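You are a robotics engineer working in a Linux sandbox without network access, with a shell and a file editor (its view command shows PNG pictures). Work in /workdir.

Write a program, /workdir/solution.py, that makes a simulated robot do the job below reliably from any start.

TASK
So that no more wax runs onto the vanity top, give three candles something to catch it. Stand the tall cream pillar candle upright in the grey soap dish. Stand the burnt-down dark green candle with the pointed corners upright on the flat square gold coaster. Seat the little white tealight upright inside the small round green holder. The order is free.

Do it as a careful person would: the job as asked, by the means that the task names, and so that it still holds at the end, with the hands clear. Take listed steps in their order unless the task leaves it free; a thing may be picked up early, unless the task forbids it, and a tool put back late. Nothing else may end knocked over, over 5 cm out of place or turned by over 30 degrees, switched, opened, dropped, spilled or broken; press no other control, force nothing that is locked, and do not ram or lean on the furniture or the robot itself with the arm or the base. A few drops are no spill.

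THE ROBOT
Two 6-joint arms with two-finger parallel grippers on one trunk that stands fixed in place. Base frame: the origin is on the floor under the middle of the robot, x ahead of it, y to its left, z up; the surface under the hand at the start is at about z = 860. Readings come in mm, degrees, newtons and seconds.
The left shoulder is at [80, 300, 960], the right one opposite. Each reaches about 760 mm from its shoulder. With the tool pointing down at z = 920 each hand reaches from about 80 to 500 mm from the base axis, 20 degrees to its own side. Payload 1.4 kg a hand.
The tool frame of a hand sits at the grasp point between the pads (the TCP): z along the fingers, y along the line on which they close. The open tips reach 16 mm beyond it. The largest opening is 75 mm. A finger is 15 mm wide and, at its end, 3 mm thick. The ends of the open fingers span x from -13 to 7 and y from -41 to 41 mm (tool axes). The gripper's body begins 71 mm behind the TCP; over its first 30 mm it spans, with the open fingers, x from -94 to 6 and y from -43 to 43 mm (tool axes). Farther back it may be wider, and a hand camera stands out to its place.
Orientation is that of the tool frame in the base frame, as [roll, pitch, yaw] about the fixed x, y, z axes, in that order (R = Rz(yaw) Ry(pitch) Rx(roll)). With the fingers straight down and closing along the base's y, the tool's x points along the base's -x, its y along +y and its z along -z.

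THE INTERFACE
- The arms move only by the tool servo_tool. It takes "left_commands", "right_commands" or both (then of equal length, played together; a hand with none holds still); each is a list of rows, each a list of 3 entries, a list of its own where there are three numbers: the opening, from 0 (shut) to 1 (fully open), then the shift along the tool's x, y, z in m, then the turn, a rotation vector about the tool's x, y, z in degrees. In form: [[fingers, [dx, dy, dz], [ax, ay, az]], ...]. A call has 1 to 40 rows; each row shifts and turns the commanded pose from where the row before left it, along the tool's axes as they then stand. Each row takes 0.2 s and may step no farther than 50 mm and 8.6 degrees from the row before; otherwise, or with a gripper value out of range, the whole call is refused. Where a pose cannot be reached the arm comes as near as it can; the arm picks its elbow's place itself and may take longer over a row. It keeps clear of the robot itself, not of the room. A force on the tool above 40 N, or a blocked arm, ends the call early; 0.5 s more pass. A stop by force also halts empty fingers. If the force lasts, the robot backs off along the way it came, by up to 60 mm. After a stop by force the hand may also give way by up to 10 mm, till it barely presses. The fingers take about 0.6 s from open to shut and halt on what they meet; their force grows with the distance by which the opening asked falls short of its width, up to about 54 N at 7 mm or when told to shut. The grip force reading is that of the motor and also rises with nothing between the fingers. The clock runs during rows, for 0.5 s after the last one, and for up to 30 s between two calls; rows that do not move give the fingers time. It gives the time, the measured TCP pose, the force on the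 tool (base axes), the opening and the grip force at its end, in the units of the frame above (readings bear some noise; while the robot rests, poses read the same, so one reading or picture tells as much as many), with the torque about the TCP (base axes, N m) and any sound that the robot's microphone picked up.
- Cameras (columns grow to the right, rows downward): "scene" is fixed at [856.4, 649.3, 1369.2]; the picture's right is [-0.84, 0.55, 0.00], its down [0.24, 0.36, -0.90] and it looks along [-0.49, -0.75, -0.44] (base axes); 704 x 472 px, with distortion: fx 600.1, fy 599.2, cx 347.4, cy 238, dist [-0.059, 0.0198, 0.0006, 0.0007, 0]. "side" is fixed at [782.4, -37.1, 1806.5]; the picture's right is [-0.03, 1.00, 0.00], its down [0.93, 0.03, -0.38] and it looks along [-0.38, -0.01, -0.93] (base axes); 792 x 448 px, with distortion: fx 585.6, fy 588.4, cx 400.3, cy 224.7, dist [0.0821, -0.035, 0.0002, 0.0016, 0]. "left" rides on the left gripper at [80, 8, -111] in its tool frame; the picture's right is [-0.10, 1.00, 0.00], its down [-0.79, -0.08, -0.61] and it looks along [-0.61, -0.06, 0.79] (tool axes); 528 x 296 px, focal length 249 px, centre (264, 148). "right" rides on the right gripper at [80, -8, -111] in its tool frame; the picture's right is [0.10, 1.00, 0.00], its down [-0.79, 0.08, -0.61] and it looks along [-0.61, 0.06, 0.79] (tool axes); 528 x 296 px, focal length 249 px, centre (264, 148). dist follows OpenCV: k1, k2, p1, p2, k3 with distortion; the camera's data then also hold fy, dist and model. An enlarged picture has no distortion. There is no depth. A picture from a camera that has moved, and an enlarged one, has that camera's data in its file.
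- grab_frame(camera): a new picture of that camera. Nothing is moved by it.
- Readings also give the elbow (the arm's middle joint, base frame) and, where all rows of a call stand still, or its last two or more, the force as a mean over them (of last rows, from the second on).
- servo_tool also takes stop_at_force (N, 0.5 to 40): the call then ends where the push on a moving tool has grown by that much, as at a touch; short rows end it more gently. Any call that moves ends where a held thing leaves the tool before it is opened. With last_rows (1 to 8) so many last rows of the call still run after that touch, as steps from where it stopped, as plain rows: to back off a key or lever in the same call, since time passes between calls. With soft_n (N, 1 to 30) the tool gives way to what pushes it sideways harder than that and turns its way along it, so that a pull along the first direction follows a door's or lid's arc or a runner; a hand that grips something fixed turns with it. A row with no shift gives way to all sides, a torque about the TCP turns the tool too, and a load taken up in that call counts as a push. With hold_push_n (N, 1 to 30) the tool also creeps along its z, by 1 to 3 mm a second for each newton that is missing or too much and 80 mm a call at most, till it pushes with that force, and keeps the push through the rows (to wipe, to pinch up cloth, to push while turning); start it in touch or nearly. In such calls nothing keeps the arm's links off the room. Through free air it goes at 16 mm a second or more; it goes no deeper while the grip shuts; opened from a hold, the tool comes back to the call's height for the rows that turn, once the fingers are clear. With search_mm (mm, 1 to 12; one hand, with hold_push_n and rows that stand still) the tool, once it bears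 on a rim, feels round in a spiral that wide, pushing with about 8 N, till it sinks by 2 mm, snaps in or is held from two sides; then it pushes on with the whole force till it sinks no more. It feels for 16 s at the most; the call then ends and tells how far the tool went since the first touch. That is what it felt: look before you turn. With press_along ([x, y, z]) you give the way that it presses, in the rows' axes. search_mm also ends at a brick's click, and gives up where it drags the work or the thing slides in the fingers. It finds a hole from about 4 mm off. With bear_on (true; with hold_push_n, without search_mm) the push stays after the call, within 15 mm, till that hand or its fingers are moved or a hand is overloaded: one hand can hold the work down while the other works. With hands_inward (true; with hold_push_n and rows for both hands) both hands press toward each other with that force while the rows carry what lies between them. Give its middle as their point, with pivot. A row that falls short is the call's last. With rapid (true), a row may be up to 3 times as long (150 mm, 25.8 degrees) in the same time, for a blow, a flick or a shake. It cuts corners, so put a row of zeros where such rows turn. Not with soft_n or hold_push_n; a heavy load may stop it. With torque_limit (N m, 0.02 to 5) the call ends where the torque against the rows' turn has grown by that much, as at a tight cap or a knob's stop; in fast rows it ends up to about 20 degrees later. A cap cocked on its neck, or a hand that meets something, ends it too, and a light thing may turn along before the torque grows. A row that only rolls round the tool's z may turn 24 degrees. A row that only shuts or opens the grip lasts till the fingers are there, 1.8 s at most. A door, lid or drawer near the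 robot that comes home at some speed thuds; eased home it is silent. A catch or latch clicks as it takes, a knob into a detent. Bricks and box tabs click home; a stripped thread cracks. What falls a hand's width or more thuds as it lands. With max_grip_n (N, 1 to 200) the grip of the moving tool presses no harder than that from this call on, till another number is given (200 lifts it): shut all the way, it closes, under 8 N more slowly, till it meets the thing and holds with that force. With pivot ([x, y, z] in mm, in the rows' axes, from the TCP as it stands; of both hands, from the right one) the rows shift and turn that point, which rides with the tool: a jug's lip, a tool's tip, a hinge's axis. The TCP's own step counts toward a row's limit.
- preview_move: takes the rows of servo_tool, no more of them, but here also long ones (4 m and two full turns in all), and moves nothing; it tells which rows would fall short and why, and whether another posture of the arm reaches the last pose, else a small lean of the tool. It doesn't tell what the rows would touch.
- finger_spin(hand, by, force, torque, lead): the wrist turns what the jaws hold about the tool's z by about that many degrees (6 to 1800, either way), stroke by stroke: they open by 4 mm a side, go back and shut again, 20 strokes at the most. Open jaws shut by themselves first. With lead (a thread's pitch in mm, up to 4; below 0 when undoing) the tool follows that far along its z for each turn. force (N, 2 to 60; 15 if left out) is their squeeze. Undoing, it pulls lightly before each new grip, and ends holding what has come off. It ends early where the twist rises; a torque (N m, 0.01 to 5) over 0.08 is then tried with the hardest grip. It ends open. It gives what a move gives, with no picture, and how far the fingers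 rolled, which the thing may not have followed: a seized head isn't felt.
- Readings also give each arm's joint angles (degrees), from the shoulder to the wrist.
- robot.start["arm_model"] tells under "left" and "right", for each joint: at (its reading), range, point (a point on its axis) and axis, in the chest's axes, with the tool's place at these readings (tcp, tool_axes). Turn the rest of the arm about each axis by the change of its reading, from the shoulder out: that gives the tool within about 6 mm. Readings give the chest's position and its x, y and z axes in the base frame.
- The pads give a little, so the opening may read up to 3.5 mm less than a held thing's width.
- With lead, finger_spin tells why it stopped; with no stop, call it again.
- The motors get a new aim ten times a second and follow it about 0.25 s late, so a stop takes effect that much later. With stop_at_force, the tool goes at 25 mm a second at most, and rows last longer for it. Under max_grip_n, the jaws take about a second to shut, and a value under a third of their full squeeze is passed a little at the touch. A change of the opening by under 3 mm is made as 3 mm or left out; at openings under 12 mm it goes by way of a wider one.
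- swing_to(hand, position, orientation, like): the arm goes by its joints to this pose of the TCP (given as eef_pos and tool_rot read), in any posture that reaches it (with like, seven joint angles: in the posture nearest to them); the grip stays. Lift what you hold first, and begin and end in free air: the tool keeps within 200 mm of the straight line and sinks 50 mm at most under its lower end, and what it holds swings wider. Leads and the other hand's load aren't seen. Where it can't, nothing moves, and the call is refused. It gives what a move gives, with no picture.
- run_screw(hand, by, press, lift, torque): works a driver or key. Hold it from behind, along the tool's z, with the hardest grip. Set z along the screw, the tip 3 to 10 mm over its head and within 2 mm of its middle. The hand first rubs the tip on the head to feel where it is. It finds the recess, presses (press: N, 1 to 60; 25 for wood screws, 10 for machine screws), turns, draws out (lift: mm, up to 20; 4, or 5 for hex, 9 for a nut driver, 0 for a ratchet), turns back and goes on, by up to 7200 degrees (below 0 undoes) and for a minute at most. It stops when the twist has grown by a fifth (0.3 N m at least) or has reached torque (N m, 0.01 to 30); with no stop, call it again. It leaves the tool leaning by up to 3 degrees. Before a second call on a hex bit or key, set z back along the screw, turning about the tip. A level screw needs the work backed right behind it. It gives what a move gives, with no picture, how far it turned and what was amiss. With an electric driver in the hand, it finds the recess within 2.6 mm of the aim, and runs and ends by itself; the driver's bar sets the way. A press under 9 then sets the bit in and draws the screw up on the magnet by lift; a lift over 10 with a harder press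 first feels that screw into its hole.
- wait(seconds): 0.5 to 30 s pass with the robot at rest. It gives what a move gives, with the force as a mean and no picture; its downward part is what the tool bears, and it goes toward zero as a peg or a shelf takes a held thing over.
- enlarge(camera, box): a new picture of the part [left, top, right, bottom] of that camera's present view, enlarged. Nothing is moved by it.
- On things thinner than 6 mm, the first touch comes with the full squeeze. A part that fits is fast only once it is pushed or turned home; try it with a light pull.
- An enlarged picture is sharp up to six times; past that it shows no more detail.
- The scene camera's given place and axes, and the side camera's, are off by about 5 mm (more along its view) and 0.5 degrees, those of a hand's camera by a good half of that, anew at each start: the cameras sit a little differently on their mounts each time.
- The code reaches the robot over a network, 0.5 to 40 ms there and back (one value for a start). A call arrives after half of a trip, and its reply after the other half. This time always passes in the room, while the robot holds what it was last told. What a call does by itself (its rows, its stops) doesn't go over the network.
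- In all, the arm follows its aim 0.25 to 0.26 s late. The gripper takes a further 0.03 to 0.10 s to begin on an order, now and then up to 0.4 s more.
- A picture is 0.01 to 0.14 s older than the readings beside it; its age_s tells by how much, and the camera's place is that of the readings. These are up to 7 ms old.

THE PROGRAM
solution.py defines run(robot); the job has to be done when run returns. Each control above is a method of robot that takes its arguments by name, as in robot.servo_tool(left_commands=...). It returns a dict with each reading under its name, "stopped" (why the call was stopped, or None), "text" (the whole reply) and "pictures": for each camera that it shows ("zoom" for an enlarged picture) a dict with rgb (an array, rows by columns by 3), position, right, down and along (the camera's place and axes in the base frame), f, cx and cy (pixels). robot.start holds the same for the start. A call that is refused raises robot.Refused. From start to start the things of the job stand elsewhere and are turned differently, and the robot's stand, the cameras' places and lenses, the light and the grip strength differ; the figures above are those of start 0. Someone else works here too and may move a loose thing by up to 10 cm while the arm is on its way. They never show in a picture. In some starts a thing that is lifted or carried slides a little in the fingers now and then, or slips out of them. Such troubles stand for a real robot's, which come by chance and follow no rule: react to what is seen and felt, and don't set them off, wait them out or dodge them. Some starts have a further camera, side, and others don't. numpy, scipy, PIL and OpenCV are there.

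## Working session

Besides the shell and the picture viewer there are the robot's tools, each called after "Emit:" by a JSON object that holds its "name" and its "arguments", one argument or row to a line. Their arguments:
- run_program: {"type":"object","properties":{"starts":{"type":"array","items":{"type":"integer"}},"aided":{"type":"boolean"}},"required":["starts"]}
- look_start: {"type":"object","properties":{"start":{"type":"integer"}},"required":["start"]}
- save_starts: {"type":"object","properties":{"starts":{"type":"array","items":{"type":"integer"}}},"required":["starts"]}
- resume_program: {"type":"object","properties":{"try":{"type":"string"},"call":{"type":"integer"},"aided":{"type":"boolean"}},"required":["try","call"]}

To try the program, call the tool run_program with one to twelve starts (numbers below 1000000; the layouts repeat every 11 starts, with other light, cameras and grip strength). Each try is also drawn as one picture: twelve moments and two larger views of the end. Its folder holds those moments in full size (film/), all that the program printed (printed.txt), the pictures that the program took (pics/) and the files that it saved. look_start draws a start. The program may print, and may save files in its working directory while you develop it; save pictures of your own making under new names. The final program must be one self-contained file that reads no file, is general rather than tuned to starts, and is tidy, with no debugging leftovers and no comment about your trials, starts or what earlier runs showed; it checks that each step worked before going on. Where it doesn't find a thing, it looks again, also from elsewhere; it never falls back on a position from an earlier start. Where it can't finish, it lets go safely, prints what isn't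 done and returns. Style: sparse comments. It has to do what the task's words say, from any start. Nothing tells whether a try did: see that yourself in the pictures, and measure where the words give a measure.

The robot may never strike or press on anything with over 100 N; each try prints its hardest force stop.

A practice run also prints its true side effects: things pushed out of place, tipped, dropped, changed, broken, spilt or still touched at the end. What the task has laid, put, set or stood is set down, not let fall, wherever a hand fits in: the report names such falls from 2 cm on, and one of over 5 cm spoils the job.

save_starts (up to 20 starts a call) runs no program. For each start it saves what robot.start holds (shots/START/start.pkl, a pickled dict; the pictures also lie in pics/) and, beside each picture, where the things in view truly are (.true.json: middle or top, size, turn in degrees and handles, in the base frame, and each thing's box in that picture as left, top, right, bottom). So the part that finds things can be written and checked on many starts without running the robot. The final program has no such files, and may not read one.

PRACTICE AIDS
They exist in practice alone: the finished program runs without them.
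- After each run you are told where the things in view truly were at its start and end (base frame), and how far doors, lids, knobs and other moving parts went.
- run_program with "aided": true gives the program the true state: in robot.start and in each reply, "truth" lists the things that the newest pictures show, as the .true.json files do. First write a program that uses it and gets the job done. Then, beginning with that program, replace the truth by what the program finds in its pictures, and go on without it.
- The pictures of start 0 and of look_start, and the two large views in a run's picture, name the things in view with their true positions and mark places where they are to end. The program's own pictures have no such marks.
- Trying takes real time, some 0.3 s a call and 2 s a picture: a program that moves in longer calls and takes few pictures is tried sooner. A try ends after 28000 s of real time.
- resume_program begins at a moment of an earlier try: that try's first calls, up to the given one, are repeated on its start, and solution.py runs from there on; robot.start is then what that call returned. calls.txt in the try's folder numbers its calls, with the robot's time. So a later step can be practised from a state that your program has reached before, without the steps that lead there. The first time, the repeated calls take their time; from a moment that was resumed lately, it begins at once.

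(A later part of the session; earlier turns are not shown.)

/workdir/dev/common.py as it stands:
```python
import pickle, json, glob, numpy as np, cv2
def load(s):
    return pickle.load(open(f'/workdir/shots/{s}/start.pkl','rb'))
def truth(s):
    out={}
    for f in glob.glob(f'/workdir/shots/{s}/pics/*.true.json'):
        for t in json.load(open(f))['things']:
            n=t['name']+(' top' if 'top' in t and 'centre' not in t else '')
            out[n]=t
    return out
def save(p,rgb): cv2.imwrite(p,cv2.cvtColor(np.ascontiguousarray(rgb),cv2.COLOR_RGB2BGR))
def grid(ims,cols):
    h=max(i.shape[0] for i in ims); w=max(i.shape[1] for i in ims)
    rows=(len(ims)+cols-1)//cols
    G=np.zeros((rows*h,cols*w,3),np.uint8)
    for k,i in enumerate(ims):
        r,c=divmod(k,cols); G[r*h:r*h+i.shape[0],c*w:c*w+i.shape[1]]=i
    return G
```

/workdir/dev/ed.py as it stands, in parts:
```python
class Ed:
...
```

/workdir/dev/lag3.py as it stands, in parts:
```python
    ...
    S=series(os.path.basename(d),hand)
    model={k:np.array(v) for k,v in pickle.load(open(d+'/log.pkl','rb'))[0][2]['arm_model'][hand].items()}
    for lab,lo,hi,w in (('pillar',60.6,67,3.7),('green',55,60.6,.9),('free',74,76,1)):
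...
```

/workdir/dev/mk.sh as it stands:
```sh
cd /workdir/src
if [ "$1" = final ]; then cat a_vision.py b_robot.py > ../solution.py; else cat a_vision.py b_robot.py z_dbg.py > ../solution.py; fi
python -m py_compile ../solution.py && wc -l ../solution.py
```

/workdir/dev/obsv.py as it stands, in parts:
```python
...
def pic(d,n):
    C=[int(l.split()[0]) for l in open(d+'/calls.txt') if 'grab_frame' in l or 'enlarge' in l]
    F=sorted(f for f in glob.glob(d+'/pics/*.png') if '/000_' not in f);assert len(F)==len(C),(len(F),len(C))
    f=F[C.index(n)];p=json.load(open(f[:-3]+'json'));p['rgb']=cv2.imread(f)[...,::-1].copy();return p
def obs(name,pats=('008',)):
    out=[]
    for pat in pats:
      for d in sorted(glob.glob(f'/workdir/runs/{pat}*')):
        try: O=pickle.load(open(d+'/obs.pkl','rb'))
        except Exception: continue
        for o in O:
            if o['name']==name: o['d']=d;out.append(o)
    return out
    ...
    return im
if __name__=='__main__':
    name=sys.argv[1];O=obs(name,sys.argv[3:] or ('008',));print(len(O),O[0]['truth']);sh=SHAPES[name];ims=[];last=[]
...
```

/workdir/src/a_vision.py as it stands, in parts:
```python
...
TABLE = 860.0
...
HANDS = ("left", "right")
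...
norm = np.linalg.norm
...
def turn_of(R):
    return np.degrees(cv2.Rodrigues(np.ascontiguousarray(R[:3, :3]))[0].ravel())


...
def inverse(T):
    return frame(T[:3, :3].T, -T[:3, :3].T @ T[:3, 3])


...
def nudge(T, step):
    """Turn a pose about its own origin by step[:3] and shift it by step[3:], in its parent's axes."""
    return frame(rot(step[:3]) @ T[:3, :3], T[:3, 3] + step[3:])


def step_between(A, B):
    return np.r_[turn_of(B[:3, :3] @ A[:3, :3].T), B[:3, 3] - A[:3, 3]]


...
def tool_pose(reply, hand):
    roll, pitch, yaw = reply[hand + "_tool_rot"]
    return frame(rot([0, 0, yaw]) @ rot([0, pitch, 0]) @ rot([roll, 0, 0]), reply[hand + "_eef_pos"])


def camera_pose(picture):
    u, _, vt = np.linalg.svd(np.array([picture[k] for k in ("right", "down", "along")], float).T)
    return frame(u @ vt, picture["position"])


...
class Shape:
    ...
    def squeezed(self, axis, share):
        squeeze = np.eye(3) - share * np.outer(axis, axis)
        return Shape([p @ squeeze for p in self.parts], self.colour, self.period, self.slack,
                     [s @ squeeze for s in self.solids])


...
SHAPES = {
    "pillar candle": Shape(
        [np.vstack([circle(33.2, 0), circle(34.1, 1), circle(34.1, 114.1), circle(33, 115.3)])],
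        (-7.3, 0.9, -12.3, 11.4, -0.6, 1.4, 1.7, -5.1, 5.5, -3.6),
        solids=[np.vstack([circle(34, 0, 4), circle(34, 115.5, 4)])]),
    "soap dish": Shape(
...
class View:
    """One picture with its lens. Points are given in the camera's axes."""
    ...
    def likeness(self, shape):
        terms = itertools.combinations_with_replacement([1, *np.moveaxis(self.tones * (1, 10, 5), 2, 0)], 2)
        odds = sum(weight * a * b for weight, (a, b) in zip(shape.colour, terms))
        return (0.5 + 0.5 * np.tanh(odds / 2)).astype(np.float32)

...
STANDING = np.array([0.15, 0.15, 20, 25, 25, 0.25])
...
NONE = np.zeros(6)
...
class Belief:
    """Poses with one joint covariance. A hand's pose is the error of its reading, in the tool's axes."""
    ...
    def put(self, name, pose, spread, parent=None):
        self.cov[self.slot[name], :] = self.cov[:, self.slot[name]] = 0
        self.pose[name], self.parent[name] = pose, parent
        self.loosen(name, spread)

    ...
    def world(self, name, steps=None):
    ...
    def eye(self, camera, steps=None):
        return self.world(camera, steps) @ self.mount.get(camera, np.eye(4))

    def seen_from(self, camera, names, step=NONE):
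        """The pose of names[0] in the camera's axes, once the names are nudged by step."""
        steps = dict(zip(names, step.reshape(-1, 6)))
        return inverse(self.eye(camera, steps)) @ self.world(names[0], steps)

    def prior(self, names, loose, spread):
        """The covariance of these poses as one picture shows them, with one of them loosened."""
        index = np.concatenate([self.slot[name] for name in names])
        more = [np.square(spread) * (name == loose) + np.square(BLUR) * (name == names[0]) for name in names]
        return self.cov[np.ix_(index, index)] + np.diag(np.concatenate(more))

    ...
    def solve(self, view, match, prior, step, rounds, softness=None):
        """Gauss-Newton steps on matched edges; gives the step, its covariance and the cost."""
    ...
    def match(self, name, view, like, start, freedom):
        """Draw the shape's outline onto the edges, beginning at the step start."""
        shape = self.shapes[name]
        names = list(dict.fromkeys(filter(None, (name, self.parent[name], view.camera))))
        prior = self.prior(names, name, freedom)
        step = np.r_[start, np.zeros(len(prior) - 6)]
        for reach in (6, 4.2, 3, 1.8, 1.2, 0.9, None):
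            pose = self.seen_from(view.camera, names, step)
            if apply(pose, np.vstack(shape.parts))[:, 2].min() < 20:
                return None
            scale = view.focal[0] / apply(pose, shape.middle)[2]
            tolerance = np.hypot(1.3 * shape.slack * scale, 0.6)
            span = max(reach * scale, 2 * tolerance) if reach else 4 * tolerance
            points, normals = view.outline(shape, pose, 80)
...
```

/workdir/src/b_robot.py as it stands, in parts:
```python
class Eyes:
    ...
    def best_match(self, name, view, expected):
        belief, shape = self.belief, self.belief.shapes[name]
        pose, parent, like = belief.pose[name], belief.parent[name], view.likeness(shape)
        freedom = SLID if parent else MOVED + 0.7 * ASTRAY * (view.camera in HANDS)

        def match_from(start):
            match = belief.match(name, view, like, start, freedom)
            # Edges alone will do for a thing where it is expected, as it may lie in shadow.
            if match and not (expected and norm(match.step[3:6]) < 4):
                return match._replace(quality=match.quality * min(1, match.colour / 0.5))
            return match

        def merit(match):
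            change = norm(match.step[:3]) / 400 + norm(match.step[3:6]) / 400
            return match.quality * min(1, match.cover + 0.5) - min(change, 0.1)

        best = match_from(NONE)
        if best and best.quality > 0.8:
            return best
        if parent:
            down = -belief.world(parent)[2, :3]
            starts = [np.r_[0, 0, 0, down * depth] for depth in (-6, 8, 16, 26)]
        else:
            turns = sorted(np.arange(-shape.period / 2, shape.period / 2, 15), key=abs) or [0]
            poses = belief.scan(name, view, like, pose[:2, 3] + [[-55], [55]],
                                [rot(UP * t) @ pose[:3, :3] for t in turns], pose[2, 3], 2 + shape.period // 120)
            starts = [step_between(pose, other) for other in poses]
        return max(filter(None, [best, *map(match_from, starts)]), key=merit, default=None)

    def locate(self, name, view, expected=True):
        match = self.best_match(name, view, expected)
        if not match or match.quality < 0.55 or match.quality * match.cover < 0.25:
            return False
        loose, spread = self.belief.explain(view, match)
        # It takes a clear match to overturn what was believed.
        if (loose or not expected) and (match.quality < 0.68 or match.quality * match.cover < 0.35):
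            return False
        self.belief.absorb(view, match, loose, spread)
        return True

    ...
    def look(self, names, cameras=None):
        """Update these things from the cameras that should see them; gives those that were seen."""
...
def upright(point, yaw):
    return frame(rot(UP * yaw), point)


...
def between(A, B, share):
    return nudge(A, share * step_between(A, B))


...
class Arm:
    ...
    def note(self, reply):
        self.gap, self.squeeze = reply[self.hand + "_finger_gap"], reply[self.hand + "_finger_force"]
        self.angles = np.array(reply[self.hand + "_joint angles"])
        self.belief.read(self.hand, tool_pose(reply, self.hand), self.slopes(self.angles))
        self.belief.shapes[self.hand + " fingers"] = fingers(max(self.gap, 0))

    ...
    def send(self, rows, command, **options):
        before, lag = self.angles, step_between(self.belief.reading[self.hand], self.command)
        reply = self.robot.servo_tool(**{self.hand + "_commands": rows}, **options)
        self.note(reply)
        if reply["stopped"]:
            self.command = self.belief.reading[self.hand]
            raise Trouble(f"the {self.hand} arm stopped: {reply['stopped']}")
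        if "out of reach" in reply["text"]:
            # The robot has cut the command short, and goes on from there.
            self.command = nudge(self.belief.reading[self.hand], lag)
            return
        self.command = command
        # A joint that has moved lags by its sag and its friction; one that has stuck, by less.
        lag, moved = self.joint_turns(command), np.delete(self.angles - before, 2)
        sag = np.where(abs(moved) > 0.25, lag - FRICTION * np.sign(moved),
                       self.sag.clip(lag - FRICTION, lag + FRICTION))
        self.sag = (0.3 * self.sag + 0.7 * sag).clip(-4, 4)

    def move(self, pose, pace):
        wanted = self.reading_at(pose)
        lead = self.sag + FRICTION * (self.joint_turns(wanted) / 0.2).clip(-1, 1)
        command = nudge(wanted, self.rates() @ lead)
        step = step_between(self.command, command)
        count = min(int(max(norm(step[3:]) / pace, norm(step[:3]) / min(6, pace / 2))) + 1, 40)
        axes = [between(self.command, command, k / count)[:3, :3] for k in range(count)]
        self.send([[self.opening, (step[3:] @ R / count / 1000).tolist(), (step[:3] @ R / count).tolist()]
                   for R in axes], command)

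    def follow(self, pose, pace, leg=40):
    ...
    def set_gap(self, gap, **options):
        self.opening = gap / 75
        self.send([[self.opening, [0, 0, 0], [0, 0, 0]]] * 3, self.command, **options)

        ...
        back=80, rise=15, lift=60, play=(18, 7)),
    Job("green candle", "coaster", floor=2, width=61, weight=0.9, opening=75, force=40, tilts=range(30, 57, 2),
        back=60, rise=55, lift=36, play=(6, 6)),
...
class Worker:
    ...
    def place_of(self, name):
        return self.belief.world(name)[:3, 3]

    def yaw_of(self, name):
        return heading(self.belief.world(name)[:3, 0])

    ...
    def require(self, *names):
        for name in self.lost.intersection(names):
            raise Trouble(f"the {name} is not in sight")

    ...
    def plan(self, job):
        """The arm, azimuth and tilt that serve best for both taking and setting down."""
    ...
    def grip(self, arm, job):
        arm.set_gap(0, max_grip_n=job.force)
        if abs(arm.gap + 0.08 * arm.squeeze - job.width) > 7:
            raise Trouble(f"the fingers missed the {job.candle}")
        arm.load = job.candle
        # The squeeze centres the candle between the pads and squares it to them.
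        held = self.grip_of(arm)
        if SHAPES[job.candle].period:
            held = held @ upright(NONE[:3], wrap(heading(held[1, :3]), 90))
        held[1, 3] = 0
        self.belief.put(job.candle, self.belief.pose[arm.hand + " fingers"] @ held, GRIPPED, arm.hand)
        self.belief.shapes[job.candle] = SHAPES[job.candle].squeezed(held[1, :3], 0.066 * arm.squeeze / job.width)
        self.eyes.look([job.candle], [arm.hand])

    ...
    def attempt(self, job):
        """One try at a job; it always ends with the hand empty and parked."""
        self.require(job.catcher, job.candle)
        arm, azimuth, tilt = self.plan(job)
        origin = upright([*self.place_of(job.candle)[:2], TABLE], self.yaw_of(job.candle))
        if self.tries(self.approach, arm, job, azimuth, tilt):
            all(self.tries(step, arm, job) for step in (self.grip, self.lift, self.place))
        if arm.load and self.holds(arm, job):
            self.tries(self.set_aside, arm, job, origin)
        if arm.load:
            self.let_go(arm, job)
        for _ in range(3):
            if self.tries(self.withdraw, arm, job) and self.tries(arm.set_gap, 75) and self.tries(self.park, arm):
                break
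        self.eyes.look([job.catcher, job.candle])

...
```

View /tmp/a.png

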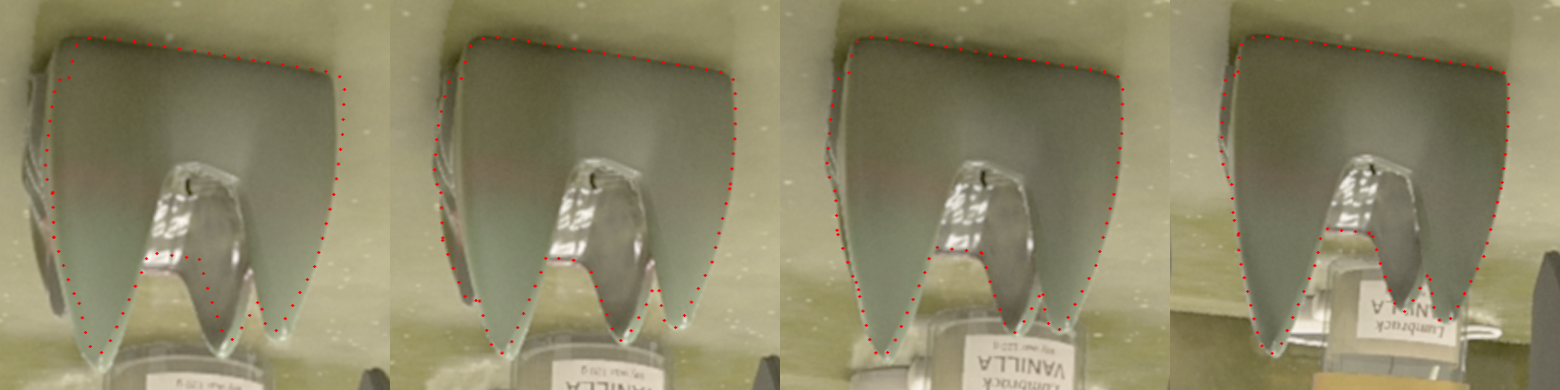

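```bash
cd /workdir/dev; cat > free.py <<'E'
from obsv import *
def freefit(name,v,rel,shape=None,starts=((0,0,0),(0,5,0),(0,-5,0),(0,0,5),(0,0,-5)),spread=(3,3,3,8,8,8)):
    b=Belief([name,'c']);v.camera='c';b.put('c',np.eye(4),[.001]*6);b.put(name,rel,spread)
    if shape: b.shapes[name]=shape
    like=v.likeness(SHAPES[name])
    M=[m for m in (b.match(name,v,like,np.r_[0,0,0,s],NONE) for s in starts) if m]
    m=max(M,key=lambda m:m.quality)
    s,cov,cost=b.solve(v,m,b.prior(m.names,None,NONE),m.step,4)
    return nudge(rel,s[:6]),m.quality,cost,[round(x.quality,2) for x in M]
if __name__=='__main__':
    d=glob.glob('/workdir/runs/'+sys.argv[1])[0];name=[n for n in SHAPES if n.startswith(sys.argv[2])][0]
    O={o['n']:o for o in pickle.load(open(d+'/obs.pkl','rb')) if o['name']==name}
    L=pickle.load(open(d+'/log.pkl','rb'))
    ns=list(map(int,sys.argv[3:]));o=O[ns[0]];W=camera_pose(pic(d,ns[0]))@o['rel']
    for n in ns:
        p=pic(d,n);C=camera_pose(p);rel,q,c,qs=freefit(name,View('c',p),inverse(C)@W)
        X=C@rel;j=[l[2] for l in L[:n] if l[0]=='servo_tool'][-1]
        print(n,qs,'candle in read frame',X[:3,3],turn_of(X),j[o['cam']+'_joint angles'],p.get('age_s'))
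E
python free.py 011_start4 green 111 102 104 106 111 116 119 121; python free.py 011_start7 green 111 111 117 119
```

```text
111 [np.float32(0.9), np.float32(0.88), np.float32(0.89), np.float32(0.89), np.float32(0.9)] candle in read frame [655.54 -25.93 868.04] [-1.87 -3.73 -1.34] [30.3, 50.9, 0.0, 55.1, 28.6, 108.8, 16.4] 0.1
102 [np.float32(0.83), np.float32(0.86), np.float32(0.6), np.float32(0.84), np.float32(0.83)] candle in read frame [659.46 -24.28 871.15] [-0.82 -2.64 -1.05] [29.4, 42.1, 0.0, 61.7, 32.9, 105.7, 16.9] 0.118
104 [np.float32(0.87), np.float32(0.87), np.float32(0.54), np.float32(0.87), np.float32(0.86)] candle in read frame [660.   -24.03 871.11] [-0.66 -3.05 -1.19] [29.4, 42.3, 0.0, 61.4, 33.0, 105.7, 16.9] 0.097
106 [np.float32(0.8), np.float32(0.83), np.float32(0.47), np.float32(0.82), np.float32(0.83)] candle in read frame [658.59 -24.07 872.15] [-1.23 -2.93 -1.7 ] [31.1, 43.2, 0.0, 62.9, 28.9, 108.6, 17.3] 0.099
111 [np.float32(0.9), np.float32(0.88), np.float32(0.89), np.float32(0.89), np.float32(0.9)] candle in read frame [655.54 -25.93 868.04] [-1.87 -3.73 -1.34] [30.3, 50.9, 0.0, 55.1, 28.6, 108.8, 16.4] 0.1
116 [np.float32(0.73), np.float32(0.74), np.float32(0.49), np.float32(0.73), np.float32(0.73)] candle in read frame [653.86 -25.83 872.6 ] [-2.1  -2.48 -2.28] [29.3, 60.6, 0.0, 45.0, 27.9, 109.0, 14.9] 0.105
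119 [np.float32(0.73), np.float32(0.75), np.float32(0.47), np.float32(0.74), np.float32(0.73)] candle in read frame [654.01 -26.   872.61] [-2.08 -2.74 -2.87] [29.3, 60.6, 0.0, 45.0, 27.9, 109.0, 14.9] 0.113
121 [np.float32(0.72), np.float32(0.72), np.float32(0.6), np.float32(0.71), np.float32(0.72)] candle in read frame [652.43 -27.01 871.75] [-2.71 -1.14 -1.43] [29.3, 60.5, 0.0, 44.8, 29.0, 109.2, 14.7] 0.113
111 [np.float32(0.94), np.float32(0.94), np.float32(0.93), np.float32(0.95), np.float32(0.94)] candle in read frame [651.98 -78.03 866.35] [-0.08 -1.99 -3.85] [25.8, 50.7, 0.0, 53.6, 36.3, 109.0, 22.7] 0.129
111 [np.float32(0.94), np.float32(0.94), np.float32(0.93), np.float32(0.95), np.float32(0.94)] candle in read frame [651.98 -78.03 866.35] [-0.08 -1.99 -3.85] [25.8, 50.7, 0.0, 53.6, 36.3, 109.0, 22.7] 0.129
117 [np.float32(0.92), np.float32(0.92), np.float32(0.92), np.float32(0.91), np.float32(0.92)] candle in read frame [651.1  -76.2  867.22] [-0.38 -2.16 -2.91] [24.3, 60.4, 0.0, 41.9, 37.1, 109.1, 21.4] 0.121
119 [np.float32(0.86), np.float32(0.88), np.float32(0.88), np.float32(0.88), np.float32(0.88)] candle in read frame [649.12 -78.38 867.07] [-0.42 -1.77 -3.31] [24.3, 60.4, 0.0, 41.7, 37.9, 109.0, 21.5] 0.123
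```

```bash
cd /workdir/dev; cat > still.py <<'E'
from obsv import *
for d in sorted(glob.glob('/workdir/runs/'+sys.argv[1])):
    L=pickle.load(open(d+'/log.pkl','rb'));S=L[0][2]
    mount={h:inverse(tool_pose(S,h))@camera_pose(S['pictures'][h]) for h in HANDS};last={};out=[]
    for n,(k,kw,r) in enumerate(L):
        if k=='servo_tool':
            h='left' if 'left_commands' in kw else 'right';o='left' if h=='right' else 'right'
            last[h]=(n,tool_pose(r,h),len(kw[h+'_commands']))
        elif k in('grab_frame','enlarge') and kw['camera'] in last:
            h=kw['camera'];p=list(r['pictures'].values())[0];T=camera_pose(p)@inverse(mount[h])
            s=step_between(last[h][1],T);out.append((n,n-last[h][0],last[h][2],s))
    a=np.array([o[3] for o in out]);print(d[-12:],'rms',np.sqrt((a**2).mean(0)))
    for o in out:
        if norm(o[3][3:])>2.2 or (d.endswith('t4') and o[0] in(104,106,111,116)): print('  ',o)
E
python still.py '011*'
```

```text
s/011_start1 rms [0.07 0.09 0.07 0.41 0.24 0.56]
   (278, 75, 10, array([ 0.02, -0.57, -0.17,  0.26,  0.36,  2.48]))
/011_start10 rms [0.06 0.1  0.11 0.46 0.36 0.49]
   (145, 62, 5, array([ 0.07, -0.45,  0.19,  0.33,  0.59,  2.24]))
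s/011_start4 rms [0.06 0.06 0.06 0.56 0.37 0.57]
   (104, 1, 3, array([-0.07,  0.03,  0.03, -0.29, -0.34, -0.52]))
   (106, 1, 3, array([-0.06, -0.04,  0.04, -0.47, -0.03, -0.44]))
   (111, 1, 1, array([-0.17,  0.15, -0.02, -0.78, -0.52, -1.85]))
   (116, 1, 1, array([-0.08, -0.01,  0.  , -0.41, -0.26, -0.67]))
s/011_start7 rms [0.06 0.09 0.07 0.4  0.33 0.62]
   (170, 78, 6, array([ 0.07, -0.36,  0.01,  1.17,  0.09,  2.25]))
   (241, 149, 6, array([ 0.01, -0.37, -0.02,  1.13, -0.03,  2.63]))
s/011_start8 rms [0.07 0.14 0.09 0.44 0.48 0.73]
   (115, 32, 6, array([ 0.2 , -0.46, -0.22,  0.25,  0.31,  2.28]))
   (155, 72, 6, array([ 0.23, -0.61, -0.25,  0.43,  0.69,  3.23]))
   (157, 74, 6, array([ 0.24, -0.62, -0.25,  0.44,  0.69,  3.23]))
```

```bash
cd /workdir/dev; python - <<'E'
from ed import Ed
r=Ed('b_robot.py')
r('''        count = min(int(max(norm(step[3:]) / pace, norm(step[:3]) / min(6, pace / 2))) + 1, 40)
        axes = [between(self.command, command, k / count)[:3, :3] for k in range(count)]
        self.send([[self.opening, (step[3:] @ R / count / 1000).tolist(), (step[:3] @ R / count).tolist()]
                   for R in axes], command)
''','''        count = min(int(max(norm(step[3:]) / pace, norm(step[:3]) / min(6, pace / 2))) + 1, 38)
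        axes = [between(self.command, command, k / count)[:3, :3] for k in range(count)]
        self.send([[self.opening, (step[3:] @ R / count / 1000).tolist(), (step[:3] @ R / count).tolist()]
                   for R in axes], command)
''')
r('''        reply = self.robot.servo_tool(**{self.hand + "_commands": rows}, **options)
''','''        rest = [[self.opening, [0, 0, 0], [0, 0, 0]]] * 2
        reply = self.robot.servo_tool(**{self.hand + "_commands": rows + rest}, **options)
''')
r('''[0, 0, 0], [0, 0, 0]]] * 3, self.command''','''[0, 0, 0], [0, 0, 0]]], self.command''')
r('''.squeezed(held[1, :3], 0.066 * arm.squeeze / job.width)''','''.squeezed(held[1, :3], 0.8 * max(0, 1 - arm.gap / job.width))''')
r('floor=2, width=61','floor=2, width=60')
r('''            if match and not (expected and norm(match.step[3:6]) < 4):''','''            if match and not (expected and norm(match.step[3:6]) < 8):''')
r('''        return max(filter(None, [best, *map(match_from, starts)]), key=merit, default=None)
''','''        best = max(filter(None, [best, *map(match_from, starts)]), key=merit, default=None)
        if best and 0.4 < best.quality < 0.8:
            axes = (pose @ inverse(belief.seen_from(view.camera, [name])))[:3, :2].T
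            starts = [best.step + np.pad(shift, (3, len(best.step) - 6)) for shift in (*4 * axes, *-4 * axes)]
            best = max(filter(None, [best, *map(match_from, starts)]), key=merit)
        return best
''')
r('''(match.quality < 0.68 or match.quality * match.cover < 0.35)''','''match.quality < 0.95 - 0.3 * match.cover''')
r('''        self.require(job.catcher, job.candle)
        arm, azimuth, tilt = self.plan(job)
        origin = upright([*self.place_of(job.candle)[:2], TABLE], self.yaw_of(job.candle))
''','''        self.require(job.catcher, job.candle)
        origin = upright([*self.place_of(job.candle)[:2], TABLE], self.yaw_of(job.candle))
        if 0.5 < norm(step_between(origin, self.belief.world(job.candle))) < 5:
            self.belief.put(job.candle, origin, STANDING)
            self.eyes.look([job.candle])
        arm, azimuth, tilt = self.plan(job)
''')
v=Ed('a_vision.py')
v("step = np.r_[start, np.zeros(len(prior) - 6)]","step = np.pad(start, (0, len(prior) - len(start)))")
E
bash mk.sh
```

```text
1265 ../solution.py
```

Emit:
{"name": "run_program", "arguments": {
  "starts": [22,23,27,31,26,28],
  "aided": true
}}

```text
start 22: the program ran to its end; ended at 256 s after 210 calls; force stops 0; side effects: none; picture: runs/013_start22/film.png
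truly, at the start (base frame, mm): pillar candle middle [652.0, 69.0, 919.0], turned 171.0 degrees; soap dish middle [525.0, 165.0, 872.0], turned 53.0 degrees; burnt-down candle middle [650.0, -132.0, 892.0], turned -90.0 degrees; candle coaster middle [590.0, -270.0, 861.0], turned -90.0 degrees; tealight middle [470.0, -287.0, 868.0], turned 102.0 degrees; tealight holder top [552.0, -81.0, 868.0], turned 137.0 degrees; lighter safety slide middle [490.0, -534.0, 882.0], slid to 0.0 (shut 0.0, open 10.0); tealight holder middle [552.0, -81.0, 873.0], turned 137.0 degrees; face cloth middle [518.0, 548.0, 863.0], its own corners [[425.0, 645.0, 863.0], [419.0, 461.0, 864.0], [605.0, 454.0, 863.0], [610.0, 638.0, 863.0]], 100% lying open; candle lighter middle [490.0, -604.0, 870.0], turned -90.0 degrees; plastic scraper middle [570.0, -535.0, 867.0], turned -90.0 degrees; lighter button middle [490.0, -584.0, 884.0], slid to -0.0 (shut 0.0, open 5.0); small dish middle [705.0, -395.0, 875.0], turned -90.0 degrees; corner cabinet drawer middle [700.0, -555.0, 737.0], slid to 0.0 (shut 0.0, open 615.0); candle snuffer middle [763.0, 90.0, 877.0], turned 88.0 degrees; top vanity drawer middle [701.0, -20.0, 742.0], slid to 0.0 (shut 0.0, open 615.0)
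truly, at the end (base frame, mm): pillar candle middle [527.0, 162.0, 929.0], turned -177.0 degrees; soap dish middle [526.0, 165.0, 872.0], turned 54.0 degrees; burnt-down candle middle [592.0, -272.0, 894.0], turned -89.0 degrees; candle coaster middle [590.0, -270.0, 861.0], turned -90.0 degrees; tealight middle [552.0, -79.0, 876.0], turned 125.0 degrees; tealight holder top [552.0, -81.0, 868.0], turned 137.0 degrees; lighter safety slide middle [490.0, -534.0, 882.0], slid to 0.0 (shut 0.0, open 10.0); candle lighter middle [490.0, -604.0, 870.0], turned -90.0 degrees; face cloth middle [518.0, 548.0, 863.0], its own corners [[425.0, 645.0, 863.0], [419.0, 461.0, 864.0], [605.0, 454.0, 863.0], [610.0, 638.0, 863.0]], 100% lying open; lighter button middle [490.0, -584.0, 884.0], slid to -0.0 (shut 0.0, open 5.0); plastic scraper middle [570.0, -535.0, 867.0], turned -90.0 degrees; tealight holder middle [552.0, -81.0, 873.0], turned 137.0 degrees
truly, parts that move: lighter safety slide slides from 0 (shut) to 10 (open) mm: 0 at the start, 0 to 0 on the way, 0 at the end; lighter button slides from 0 (shut) to 5 (open) mm: -0 at the start, -0 to -0 on the way, -0 at the end; corner cabinet drawer slides from 0 (shut) to 615 (open) mm: 0 at the start, 0 to 0 on the way, 0 at the end; top vanity drawer slides from 0 (shut) to 615 (open) mm: 0 at the start, 0 to 0 on the way, 0 at the end; second vanity drawer slides from 0 (shut) to 615 (open) mm: 0 at the start, 0 to 0 on the way, 0 at the end; candle warmer switch slides from 0 (shut) to 17 (open) mm: 0 at the start, 0 to 0 on the way, 0 at the end; spray bottle trigger turns from 0 (shut) to 20 (open) degrees: -0 at the start, -0 to -0 on the way, -0 at the end; soap pump slides from 0 (shut) to 9 (open) mm: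 -0 at the start, -0 to -0 on the way, -0 at the end
side camera dropped
Hitch: the pillar candle is no longer where it was
Done: the pillar candle onto the soap dish
Done: the green candle onto the coaster
Done: the tealight onto the holder
calls 210 pics 98 clock 255.5 cpu 72

start 23: the program ran to its end; ended at 309 s after 284 calls; force stops 0; side effects: none; picture: runs/013_start23/film.png
truly, at the start (base frame, mm): pillar candle middle [586.0, 113.0, 919.0], turned -100.0 degrees; soap dish middle [543.0, 306.0, 872.0], turned 87.0 degrees; burnt-down candle middle [600.0, -32.0, 892.0], turned -90.0 degrees; candle coaster middle [540.0, -170.0, 861.0], turned -90.0 degrees; tealight middle [500.0, -69.0, 868.0], turned 107.0 degrees; tealight holder top [493.0, 98.0, 868.0], turned -11.0 degrees; lighter safety slide middle [440.0, -434.0, 882.0], slid to 0.0 (shut 0.0, open 10.0); candle lighter middle [440.0, -504.0, 870.0], turned -90.0 degrees; plastic scraper middle [520.0, -435.0, 867.0], turned -90.0 degrees; lighter button middle [440.0, -484.0, 884.0], slid to -0.0 (shut 0.0, open 5.0); tealight holder middle [493.0, 98.0, 873.0], turned -11.0 degrees; small dish middle [655.0, -295.0, 875.0], turned -90.0 degrees; corner cabinet drawer middle [650.0, -455.0, 737.0], slid to 0.0 (shut 0.0, open 615.0); candle snuffer middle [713.0, 190.0, 877.0], turned 88.0 degrees; face cloth middle [468.0, 648.0, 863.0], its own corners [[375.0, 745.0, 863.0], [369.0, 561.0, 864.0], [555.0, 554.0, 863.0], [560.0, 738.0, 863.0]], 100% lying open; top vanity drawer middle [651.0, 80.0, 742.0], slid to 0.0 (shut 0.0, open 615.0)
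truly, at the end (base frame, mm): pillar candle middle [545.0, 306.0, 929.0], turned -80.0 degrees; soap dish middle [543.0, 306.0, 872.0], turned 87.0 degrees; burnt-down candle middle [541.0, -171.0, 894.0], turned -90.0 degrees; candle coaster middle [540.0, -170.0, 861.0], turned -90.0 degrees; tealight middle [494.0, 99.0, 876.0], turned 123.0 degrees; tealight holder top [493.0, 98.0, 868.0], turned -11.0 degrees; lighter safety slide middle [440.0, -434.0, 882.0], slid to 0.0 (shut 0.0, open 10.0); candle lighter middle [440.0, -504.0, 870.0], turned -90.0 degrees; lighter button middle [440.0, -484.0, 884.0], slid to -0.0 (shut 0.0, open 5.0); plastic scraper middle [520.0, -435.0, 867.0], turned -90.0 degrees; tealight holder middle [493.0, 98.0, 873.0], turned -11.0 degrees; small dish middle [655.0, -295.0, 875.0], turned -90.0 degrees; face cloth middle [468.0, 648.0, 863.0], its own corners [[375.0, 745.0, 863.0], [369.0, 561.0, 864.0], [555.0, 554.0, 863.0], [560.0, 738.0, 863.0]], 100% lying open; vanity light switch middle [150.0, -735.0, 1175.0], turned to 25.0 degrees (shut -25.0, open 25.0)
truly, parts that move: lighter safety slide slides from 0 (shut) to 10 (open) mm: 0 at the start, 0 to 0 on the way, 0 at the end; lighter button slides from 0 (shut) to 5 (open) mm: -0 at the start, -0 to -0 on the way, -0 at the end; corner cabinet drawer slides from 0 (shut) to 615 (open) mm: 0 at the start, 0 to 0 on the way, 0 at the end; top vanity drawer slides from 0 (shut) to 615 (open) mm: 0 at the start, 0 to 0 on the way, 0 at the end; cool shot button slides from 0 (shut) to 4 (open) mm: -0 at the start, -0 to -0 on the way, -0 at the end; vanity light switch turns from -25 (shut) to 25 (open) degrees: 25 at the start, 25 to 25 on the way, 25 at the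 end; spray bottle trigger turns from 0 (shut) to 20 (open) degrees: -0 at the start, -0 to -0 on the way, -0 at the end; toothbrush button slides from 0 (shut) to 2 (open) mm: -0 at the start, -0 to -0 on the way, -0 at the end
side camera dropped
Done: the pillar candle onto the soap dish
Done: the green candle onto the coaster
Done: the tealight onto the holder
calls 284 pics 135 clock 307.3 cpu 75

start 27: the program ran to its end; ended at 262 s after 233 calls; force stops 0; side effects: none; picture: runs/013_start27/film.png
truly, at the start (base frame, mm): pillar candle middle [625.0, 158.0, 919.0], turned -75.0 degrees; soap dish middle [434.0, 319.0, 872.0], turned -9.0 degrees; burnt-down candle middle [600.0, -32.0, 892.0], turned -90.0 degrees; candle coaster middle [540.0, -170.0, 861.0], turned -90.0 degrees; tealight middle [457.0, 69.0, 868.0], turned -150.0 degrees; tealight holder top [378.0, 89.0, 868.0], turned -174.0 degrees; lighter safety slide middle [440.0, -434.0, 882.0], slid to 0.0 (shut 0.0, open 10.0); candle lighter middle [440.0, -504.0, 870.0], turned -90.0 degrees; plastic scraper middle [520.0, -435.0, 867.0], turned -90.0 degrees; lighter button middle [440.0, -484.0, 884.0], slid to -0.0 (shut 0.0, open 5.0); tealight holder middle [378.0, 89.0, 873.0], turned -174.0 degrees; small dish middle [655.0, -295.0, 875.0], turned -90.0 degrees; corner cabinet drawer middle [650.0, -455.0, 737.0], slid to 0.0 (shut 0.0, open 615.0); hair dryer middle [716.0, -539.0, 883.0], turned -90.0 degrees; face cloth middle [468.0, 648.0, 863.0], its own corners [[375.0, 745.0, 863.0], [369.0, 561.0, 864.0], [555.0, 554.0, 863.0], [560.0, 738.0, 863.0]], 100% lying open; bath oil bottle middle [789.0, -291.0, 919.0], turned -125.0 degrees
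truly, at the end (base frame, mm): pillar candle middle [435.0, 319.0, 929.0], turned -60.0 degrees; soap dish middle [434.0, 319.0, 872.0], turned -9.0 degrees; burnt-down candle middle [542.0, -171.0, 894.0], turned -90.0 degrees; candle coaster middle [540.0, -170.0, 861.0], turned -90.0 degrees; tealight middle [379.0, 88.0, 876.0], turned -154.0 degrees; tealight holder top [378.0, 89.0, 868.0], turned -174.0 degrees; lighter safety slide middle [440.0, -434.0, 882.0], slid to 0.0 (shut 0.0, open 10.0); candle lighter middle [440.0, -504.0, 870.0], turned -90.0 degrees; lighter button middle [440.0, -484.0, 884.0], slid to -0.0 (shut 0.0, open 5.0); tealight holder middle [378.0, 89.0, 873.0], turned -174.0 degrees; plastic scraper middle [520.0, -435.0, 867.0], turned -90.0 degrees; small dish middle [655.0, -295.0, 875.0], turned -90.0 degrees; face cloth middle [468.0, 648.0, 863.0], its own corners [[375.0, 745.0, 863.0], [369.0, 561.0, 864.0], [555.0, 554.0, 863.0], [560.0, 738.0, 863.0]], 100% lying open; vanity light switch middle [150.0, -735.0, 1175.0], turned to 25.0 degrees (shut -25.0, open 25.0)
truly, parts that move: lighter safety slide slides from 0 (shut) to 10 (open) mm: 0 at the start, 0 to 0 on the way, 0 at the end; lighter button slides from 0 (shut) to 5 (open) mm: -0 at the start, -0 to -0 on the way, -0 at the end; corner cabinet drawer slides from 0 (shut) to 615 (open) mm: 0 at the start, 0 to 0 on the way, 0 at the end; cool shot button slides from 0 (shut) to 4 (open) mm: -0 at the start, -0 to -0 on the way, -0 at the end; vanity light switch turns from -25 (shut) to 25 (open) degrees: 25 at the start, 25 to 25 on the way, 25 at the end; top vanity drawer slides from 0 (shut) to 615 (open) mm: 0 at the start, 0 to 0 on the way, 0 at the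 end; soap pump slides from 0 (shut) to 9 (open) mm: -0 at the start, -0 to -0 on the way, -0 at the end; second vanity drawer slides from 0 (shut) to 615 (open) mm: 0 at the start, 0 to 0 on the way, 0 at the end
side camera dropped
Done: the pillar candle onto the soap dish
Done: the green candle onto the coaster
Done: the tealight onto the holder
calls 233 pics 104 clock 259.9 cpu 61

start 31: the program ran to its end; ended at 270 s after 227 calls; force stops 0; side effects: none; picture: runs/013_start31/film.png
truly, at the start (base frame, mm): pillar candle middle [635.0, 230.0, 919.0], turned -42.0 degrees; soap dish middle [605.0, 390.0, 872.0], turned 50.0 degrees; burnt-down candle middle [650.0, 18.0, 892.0], turned -90.0 degrees; candle coaster middle [590.0, -120.0, 861.0], turned -90.0 degrees; tealight middle [454.0, -150.0, 868.0], turned 84.0 degrees; tealight holder top [494.0, 91.0, 868.0], turned 134.0 degrees; candle lighter middle [490.0, -454.0, 870.0], turned -90.0 degrees; lighter button middle [490.0, -434.0, 884.0], slid to -0.0 (shut 0.0, open 5.0); plastic scraper middle [570.0, -385.0, 867.0], turned -90.0 degrees; tealight holder middle [494.0, 91.0, 873.0], turned 134.0 degrees; small dish middle [705.0, -245.0, 875.0], turned -90.0 degrees; corner cabinet drawer middle [700.0, -405.0, 737.0], slid to 0.0 (shut 0.0, open 615.0); candle snuffer middle [763.0, 240.0, 877.0], turned 88.0 degrees; top vanity drawer middle [701.0, 130.0, 742.0], slid to 0.0 (shut 0.0, open 615.0); hair dryer middle [766.0, -489.0, 883.0], turned -90.0 degrees; cool shot button middle [751.0, -508.0, 887.0], slid to -0.0 (shut 0.0, open 4.0)
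truly, at the end (base frame, mm): pillar candle middle [607.0, 391.0, 929.0], turned -26.0 degrees; soap dish middle [605.0, 390.0, 872.0], turned 50.0 degrees; burnt-down candle middle [591.0, -122.0, 894.0], turned -103.0 degrees; candle coaster middle [590.0, -120.0, 861.0], turned -90.0 degrees; tealight middle [490.0, 83.0, 876.0], turned 107.0 degrees; tealight holder top [490.0, 83.0, 868.0], turned 136.0 degrees; lighter safety slide middle [490.0, -384.0, 882.0], slid to 0.0 (shut 0.0, open 10.0); lighter button middle [490.0, -434.0, 884.0], slid to -0.0 (shut 0.0, open 5.0); candle lighter middle [490.0, -454.0, 870.0], turned -90.0 degrees; plastic scraper middle [570.0, -385.0, 867.0], turned -90.0 degrees; tealight holder middle [490.0, 83.0, 873.0], turned 136.0 degrees; vanity light switch middle [200.0, -685.0, 1175.0], turned to 25.0 degrees (shut -25.0, open 25.0)
truly, parts that move: lighter button slides from 0 (shut) to 5 (open) mm: -0 at the start, -0 to -0 on the way, -0 at the end; corner cabinet drawer slides from 0 (shut) to 615 (open) mm: 0 at the start, 0 to 0 on the way, 0 at the end; top vanity drawer slides from 0 (shut) to 615 (open) mm: 0 at the start, 0 to 0 on the way, 0 at the end; cool shot button slides from 0 (shut) to 4 (open) mm: -0 at the start, -0 to -0 on the way, -0 at the end; hair dryer switch slides from 0 (shut) to 28 (open) mm: 0 at the start, 0 to 0 on the way, 0 at the end; vanity light switch turns from -25 (shut) to 25 (open) degrees: 25 at the start, 25 to 25 on the way, 25 at the end; lighter safety slide slides from 0 (shut) to 10 (open) mm: 0 at the start, 0 to 0 on the way, 0 at the end; spray bottle trigger turns from 0 (shut) to 20 (open) degrees: -0 at the start, -0 to -0 on the way, -0 at the end
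Done: the pillar candle onto the soap dish
Done: the green candle onto the coaster
Done: the tealight onto the holder
calls 227 pics 115 clock 266.6 cpu 83

start 26: the program ran to its end; ended at 301 s after 275 calls; force stops 0; side effects: none; picture: runs/013_start26/film.png
truly, at the start (base frame, mm): pillar candle middle [683.0, 252.0, 919.0], turned 4.0 degrees; soap dish middle [555.0, 312.0, 872.0], turned -101.0 degrees; burnt-down candle middle [650.0, -32.0, 892.0], turned -90.0 degrees; candle coaster middle [590.0, -170.0, 861.0], turned -90.0 degrees; tealight middle [498.0, -106.0, 868.0], turned -24.0 degrees; tealight holder top [512.0, 16.0, 868.0], turned 90.0 degrees; lighter safety slide middle [490.0, -434.0, 882.0], slid to 0.0 (shut 0.0, open 10.0); candle lighter middle [490.0, -504.0, 870.0], turned -90.0 degrees; lighter button middle [490.0, -484.0, 884.0], slid to -0.0 (shut 0.0, open 5.0); plastic scraper middle [570.0, -435.0, 867.0], turned -90.0 degrees; tealight holder middle [512.0, 16.0, 873.0], turned 90.0 degrees; small dish middle [705.0, -295.0, 875.0], turned -90.0 degrees; face cloth middle [518.0, 648.0, 863.0], its own corners [[425.0, 745.0, 863.0], [419.0, 561.0, 864.0], [605.0, 554.0, 863.0], [610.0, 738.0, 863.0]], 100% lying open; corner cabinet drawer middle [700.0, -455.0, 737.0], slid to 0.0 (shut 0.0, open 615.0); candle snuffer middle [763.0, 190.0, 877.0], turned 88.0 degrees; top vanity drawer middle [701.0, 80.0, 742.0], slid to 0.0 (shut 0.0, open 615.0)
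truly, at the end (base frame, mm): pillar candle middle [557.0, 311.0, 929.0], turned 11.0 degrees; soap dish middle [555.0, 312.0, 872.0], turned -100.0 degrees; burnt-down candle middle [592.0, -171.0, 894.0], turned -89.0 degrees; candle coaster middle [590.0, -170.0, 861.0], turned -90.0 degrees; tealight middle [512.0, 16.0, 876.0], turned -12.0 degrees; tealight holder top [512.0, 16.0, 868.0], turned 90.0 degrees; lighter safety slide middle [490.0, -434.0, 882.0], slid to 0.0 (shut 0.0, open 10.0); candle lighter middle [490.0, -504.0, 870.0], turned -90.0 degrees; lighter button middle [490.0, -484.0, 884.0], slid to -0.0 (shut 0.0, open 5.0); plastic scraper middle [570.0, -435.0, 867.0], turned -90.0 degrees; face cloth middle [518.0, 648.0, 863.0], its own corners [[425.0, 745.0, 863.0], [419.0, 561.0, 864.0], [605.0, 554.0, 863.0], [610.0, 738.0, 863.0]], 100% lying open; tealight holder middle [512.0, 16.0, 873.0], turned 90.0 degrees; vanity light switch middle [200.0, -735.0, 1175.0], turned to 25.0 degrees (shut -25.0, open 25.0)
truly, parts that move: lighter safety slide slides from 0 (shut) to 10 (open) mm: 0 at the start, 0 to 0 on the way, 0 at the end; lighter button slides from 0 (shut) to 5 (open) mm: -0 at the start, -0 to -0 on the way, -0 at the end; corner cabinet drawer slides from 0 (shut) to 615 (open) mm: 0 at the start, 0 to 0 on the way, 0 at the end; top vanity drawer slides from 0 (shut) to 615 (open) mm: 0 at the start, 0 to 0 on the way, 0 at the end; cool shot button slides from 0 (shut) to 4 (open) mm: -0 at the start, -0 to -0 on the way, -0 at the end; vanity light switch turns from -25 (shut) to 25 (open) degrees: 25 at the start, 25 to 25 on the way, 25 at the end; spray bottle trigger turns from 0 (shut) to 20 (open) degrees: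 -0 at the start, -0 to -0 on the way, -0 at the end; toothbrush button slides from 0 (shut) to 2 (open) mm: -0 at the start, -0 to -0 on the way, -0 at the end
Done: the pillar candle onto the soap dish
Done: the green candle onto the coaster
Done: the tealight onto the holder
calls 275 pics 134 clock 296.9 cpu 89

start 28: the program ran to its end; ended at 231 s after 215 calls; force stops 0; side effects: none; picture: runs/013_start28/film.png
truly, at the start (base frame, mm): pillar candle middle [589.0, 153.0, 919.0], turned -69.0 degrees; soap dish middle [458.0, 224.0, 872.0], turned -176.0 degrees; burnt-down candle middle [600.0, -32.0, 892.0], turned -90.0 degrees; candle coaster middle [540.0, -170.0, 861.0], turned -90.0 degrees; tealight middle [413.0, -188.0, 868.0], turned 28.0 degrees; tealight holder top [403.0, 22.0, 868.0], turned -78.0 degrees; lighter safety slide middle [440.0, -434.0, 882.0], slid to 0.0 (shut 0.0, open 10.0); candle lighter middle [440.0, -504.0, 870.0], turned -90.0 degrees; plastic scraper middle [520.0, -435.0, 867.0], turned -90.0 degrees; small dish middle [655.0, -295.0, 875.0], turned -90.0 degrees; tealight holder middle [403.0, 22.0, 873.0], turned -78.0 degrees; corner cabinet drawer middle [650.0, -455.0, 737.0], slid to 0.0 (shut 0.0, open 615.0); hair dryer middle [716.0, -539.0, 883.0], turned -90.0 degrees; face cloth middle [468.0, 648.0, 863.0], its own corners [[375.0, 745.0, 863.0], [369.0, 561.0, 864.0], [555.0, 554.0, 863.0], [560.0, 738.0, 863.0]], 100% lying open; bath oil bottle middle [789.0, -291.0, 919.0], turned -125.0 degrees; cool shot button middle [701.0, -558.0, 887.0], slid to -0.0 (shut 0.0, open 4.0)
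truly, at the end (base frame, mm): pillar candle middle [509.0, 232.0, 929.0], turned -63.0 degrees; soap dish middle [509.0, 231.0, 872.0], turned -176.0 degrees; burnt-down candle middle [543.0, -171.0, 894.0], turned -90.0 degrees; candle coaster middle [540.0, -170.0, 861.0], turned -90.0 degrees; tealight middle [402.0, 22.0, 876.0], turned 54.0 degrees; tealight holder top [403.0, 22.0, 868.0], turned -78.0 degrees; candle lighter middle [440.0, -504.0, 870.0], turned -90.0 degrees; lighter button middle [440.0, -484.0, 884.0], slid to -0.0 (shut 0.0, open 5.0); plastic scraper middle [520.0, -435.0, 867.0], turned -90.0 degrees; tealight holder middle [403.0, 22.0, 873.0], turned -78.0 degrees; small dish middle [655.0, -295.0, 875.0], turned -90.0 degrees; face cloth middle [468.0, 648.0, 863.0], its own corners [[375.0, 745.0, 863.0], [369.0, 561.0, 864.0], [555.0, 554.0, 863.0], [560.0, 738.0, 863.0]], 100% lying open
truly, parts that move: lighter safety slide slides from 0 (shut) to 10 (open) mm: 0 at the start, 0 to 0 on the way, 0 at the end; corner cabinet drawer slides from 0 (shut) to 615 (open) mm: 0 at the start, 0 to 0 on the way, 0 at the end; cool shot button slides from 0 (shut) to 4 (open) mm: -0 at the start, -0 to -0 on the way, -0 at the end; lighter button slides from 0 (shut) to 5 (open) mm: -0 at the start, -0 to -0 on the way, -0 at the end; top vanity drawer slides from 0 (shut) to 615 (open) mm: 0 at the start, 0 to 0 on the way, 0 at the end; soap pump slides from 0 (shut) to 9 (open) mm: -0 at the start, -0 to -0 on the way, -0 at the end; vanity light switch turns from -25 (shut) to 25 (open) degrees: 25 at the start, 25 to 25 on the way, 25 at the end; second vanity drawer slides from 0 (shut) to 615 (open) mm: 0 at the start, 0 to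 0 on the way, 0 at the end
side camera dropped
Done: the pillar candle onto the soap dish
Done: the green candle onto the coaster
Done: the tealight onto the holder
calls 215 pics 110 clock 229.0 cpu 61
```

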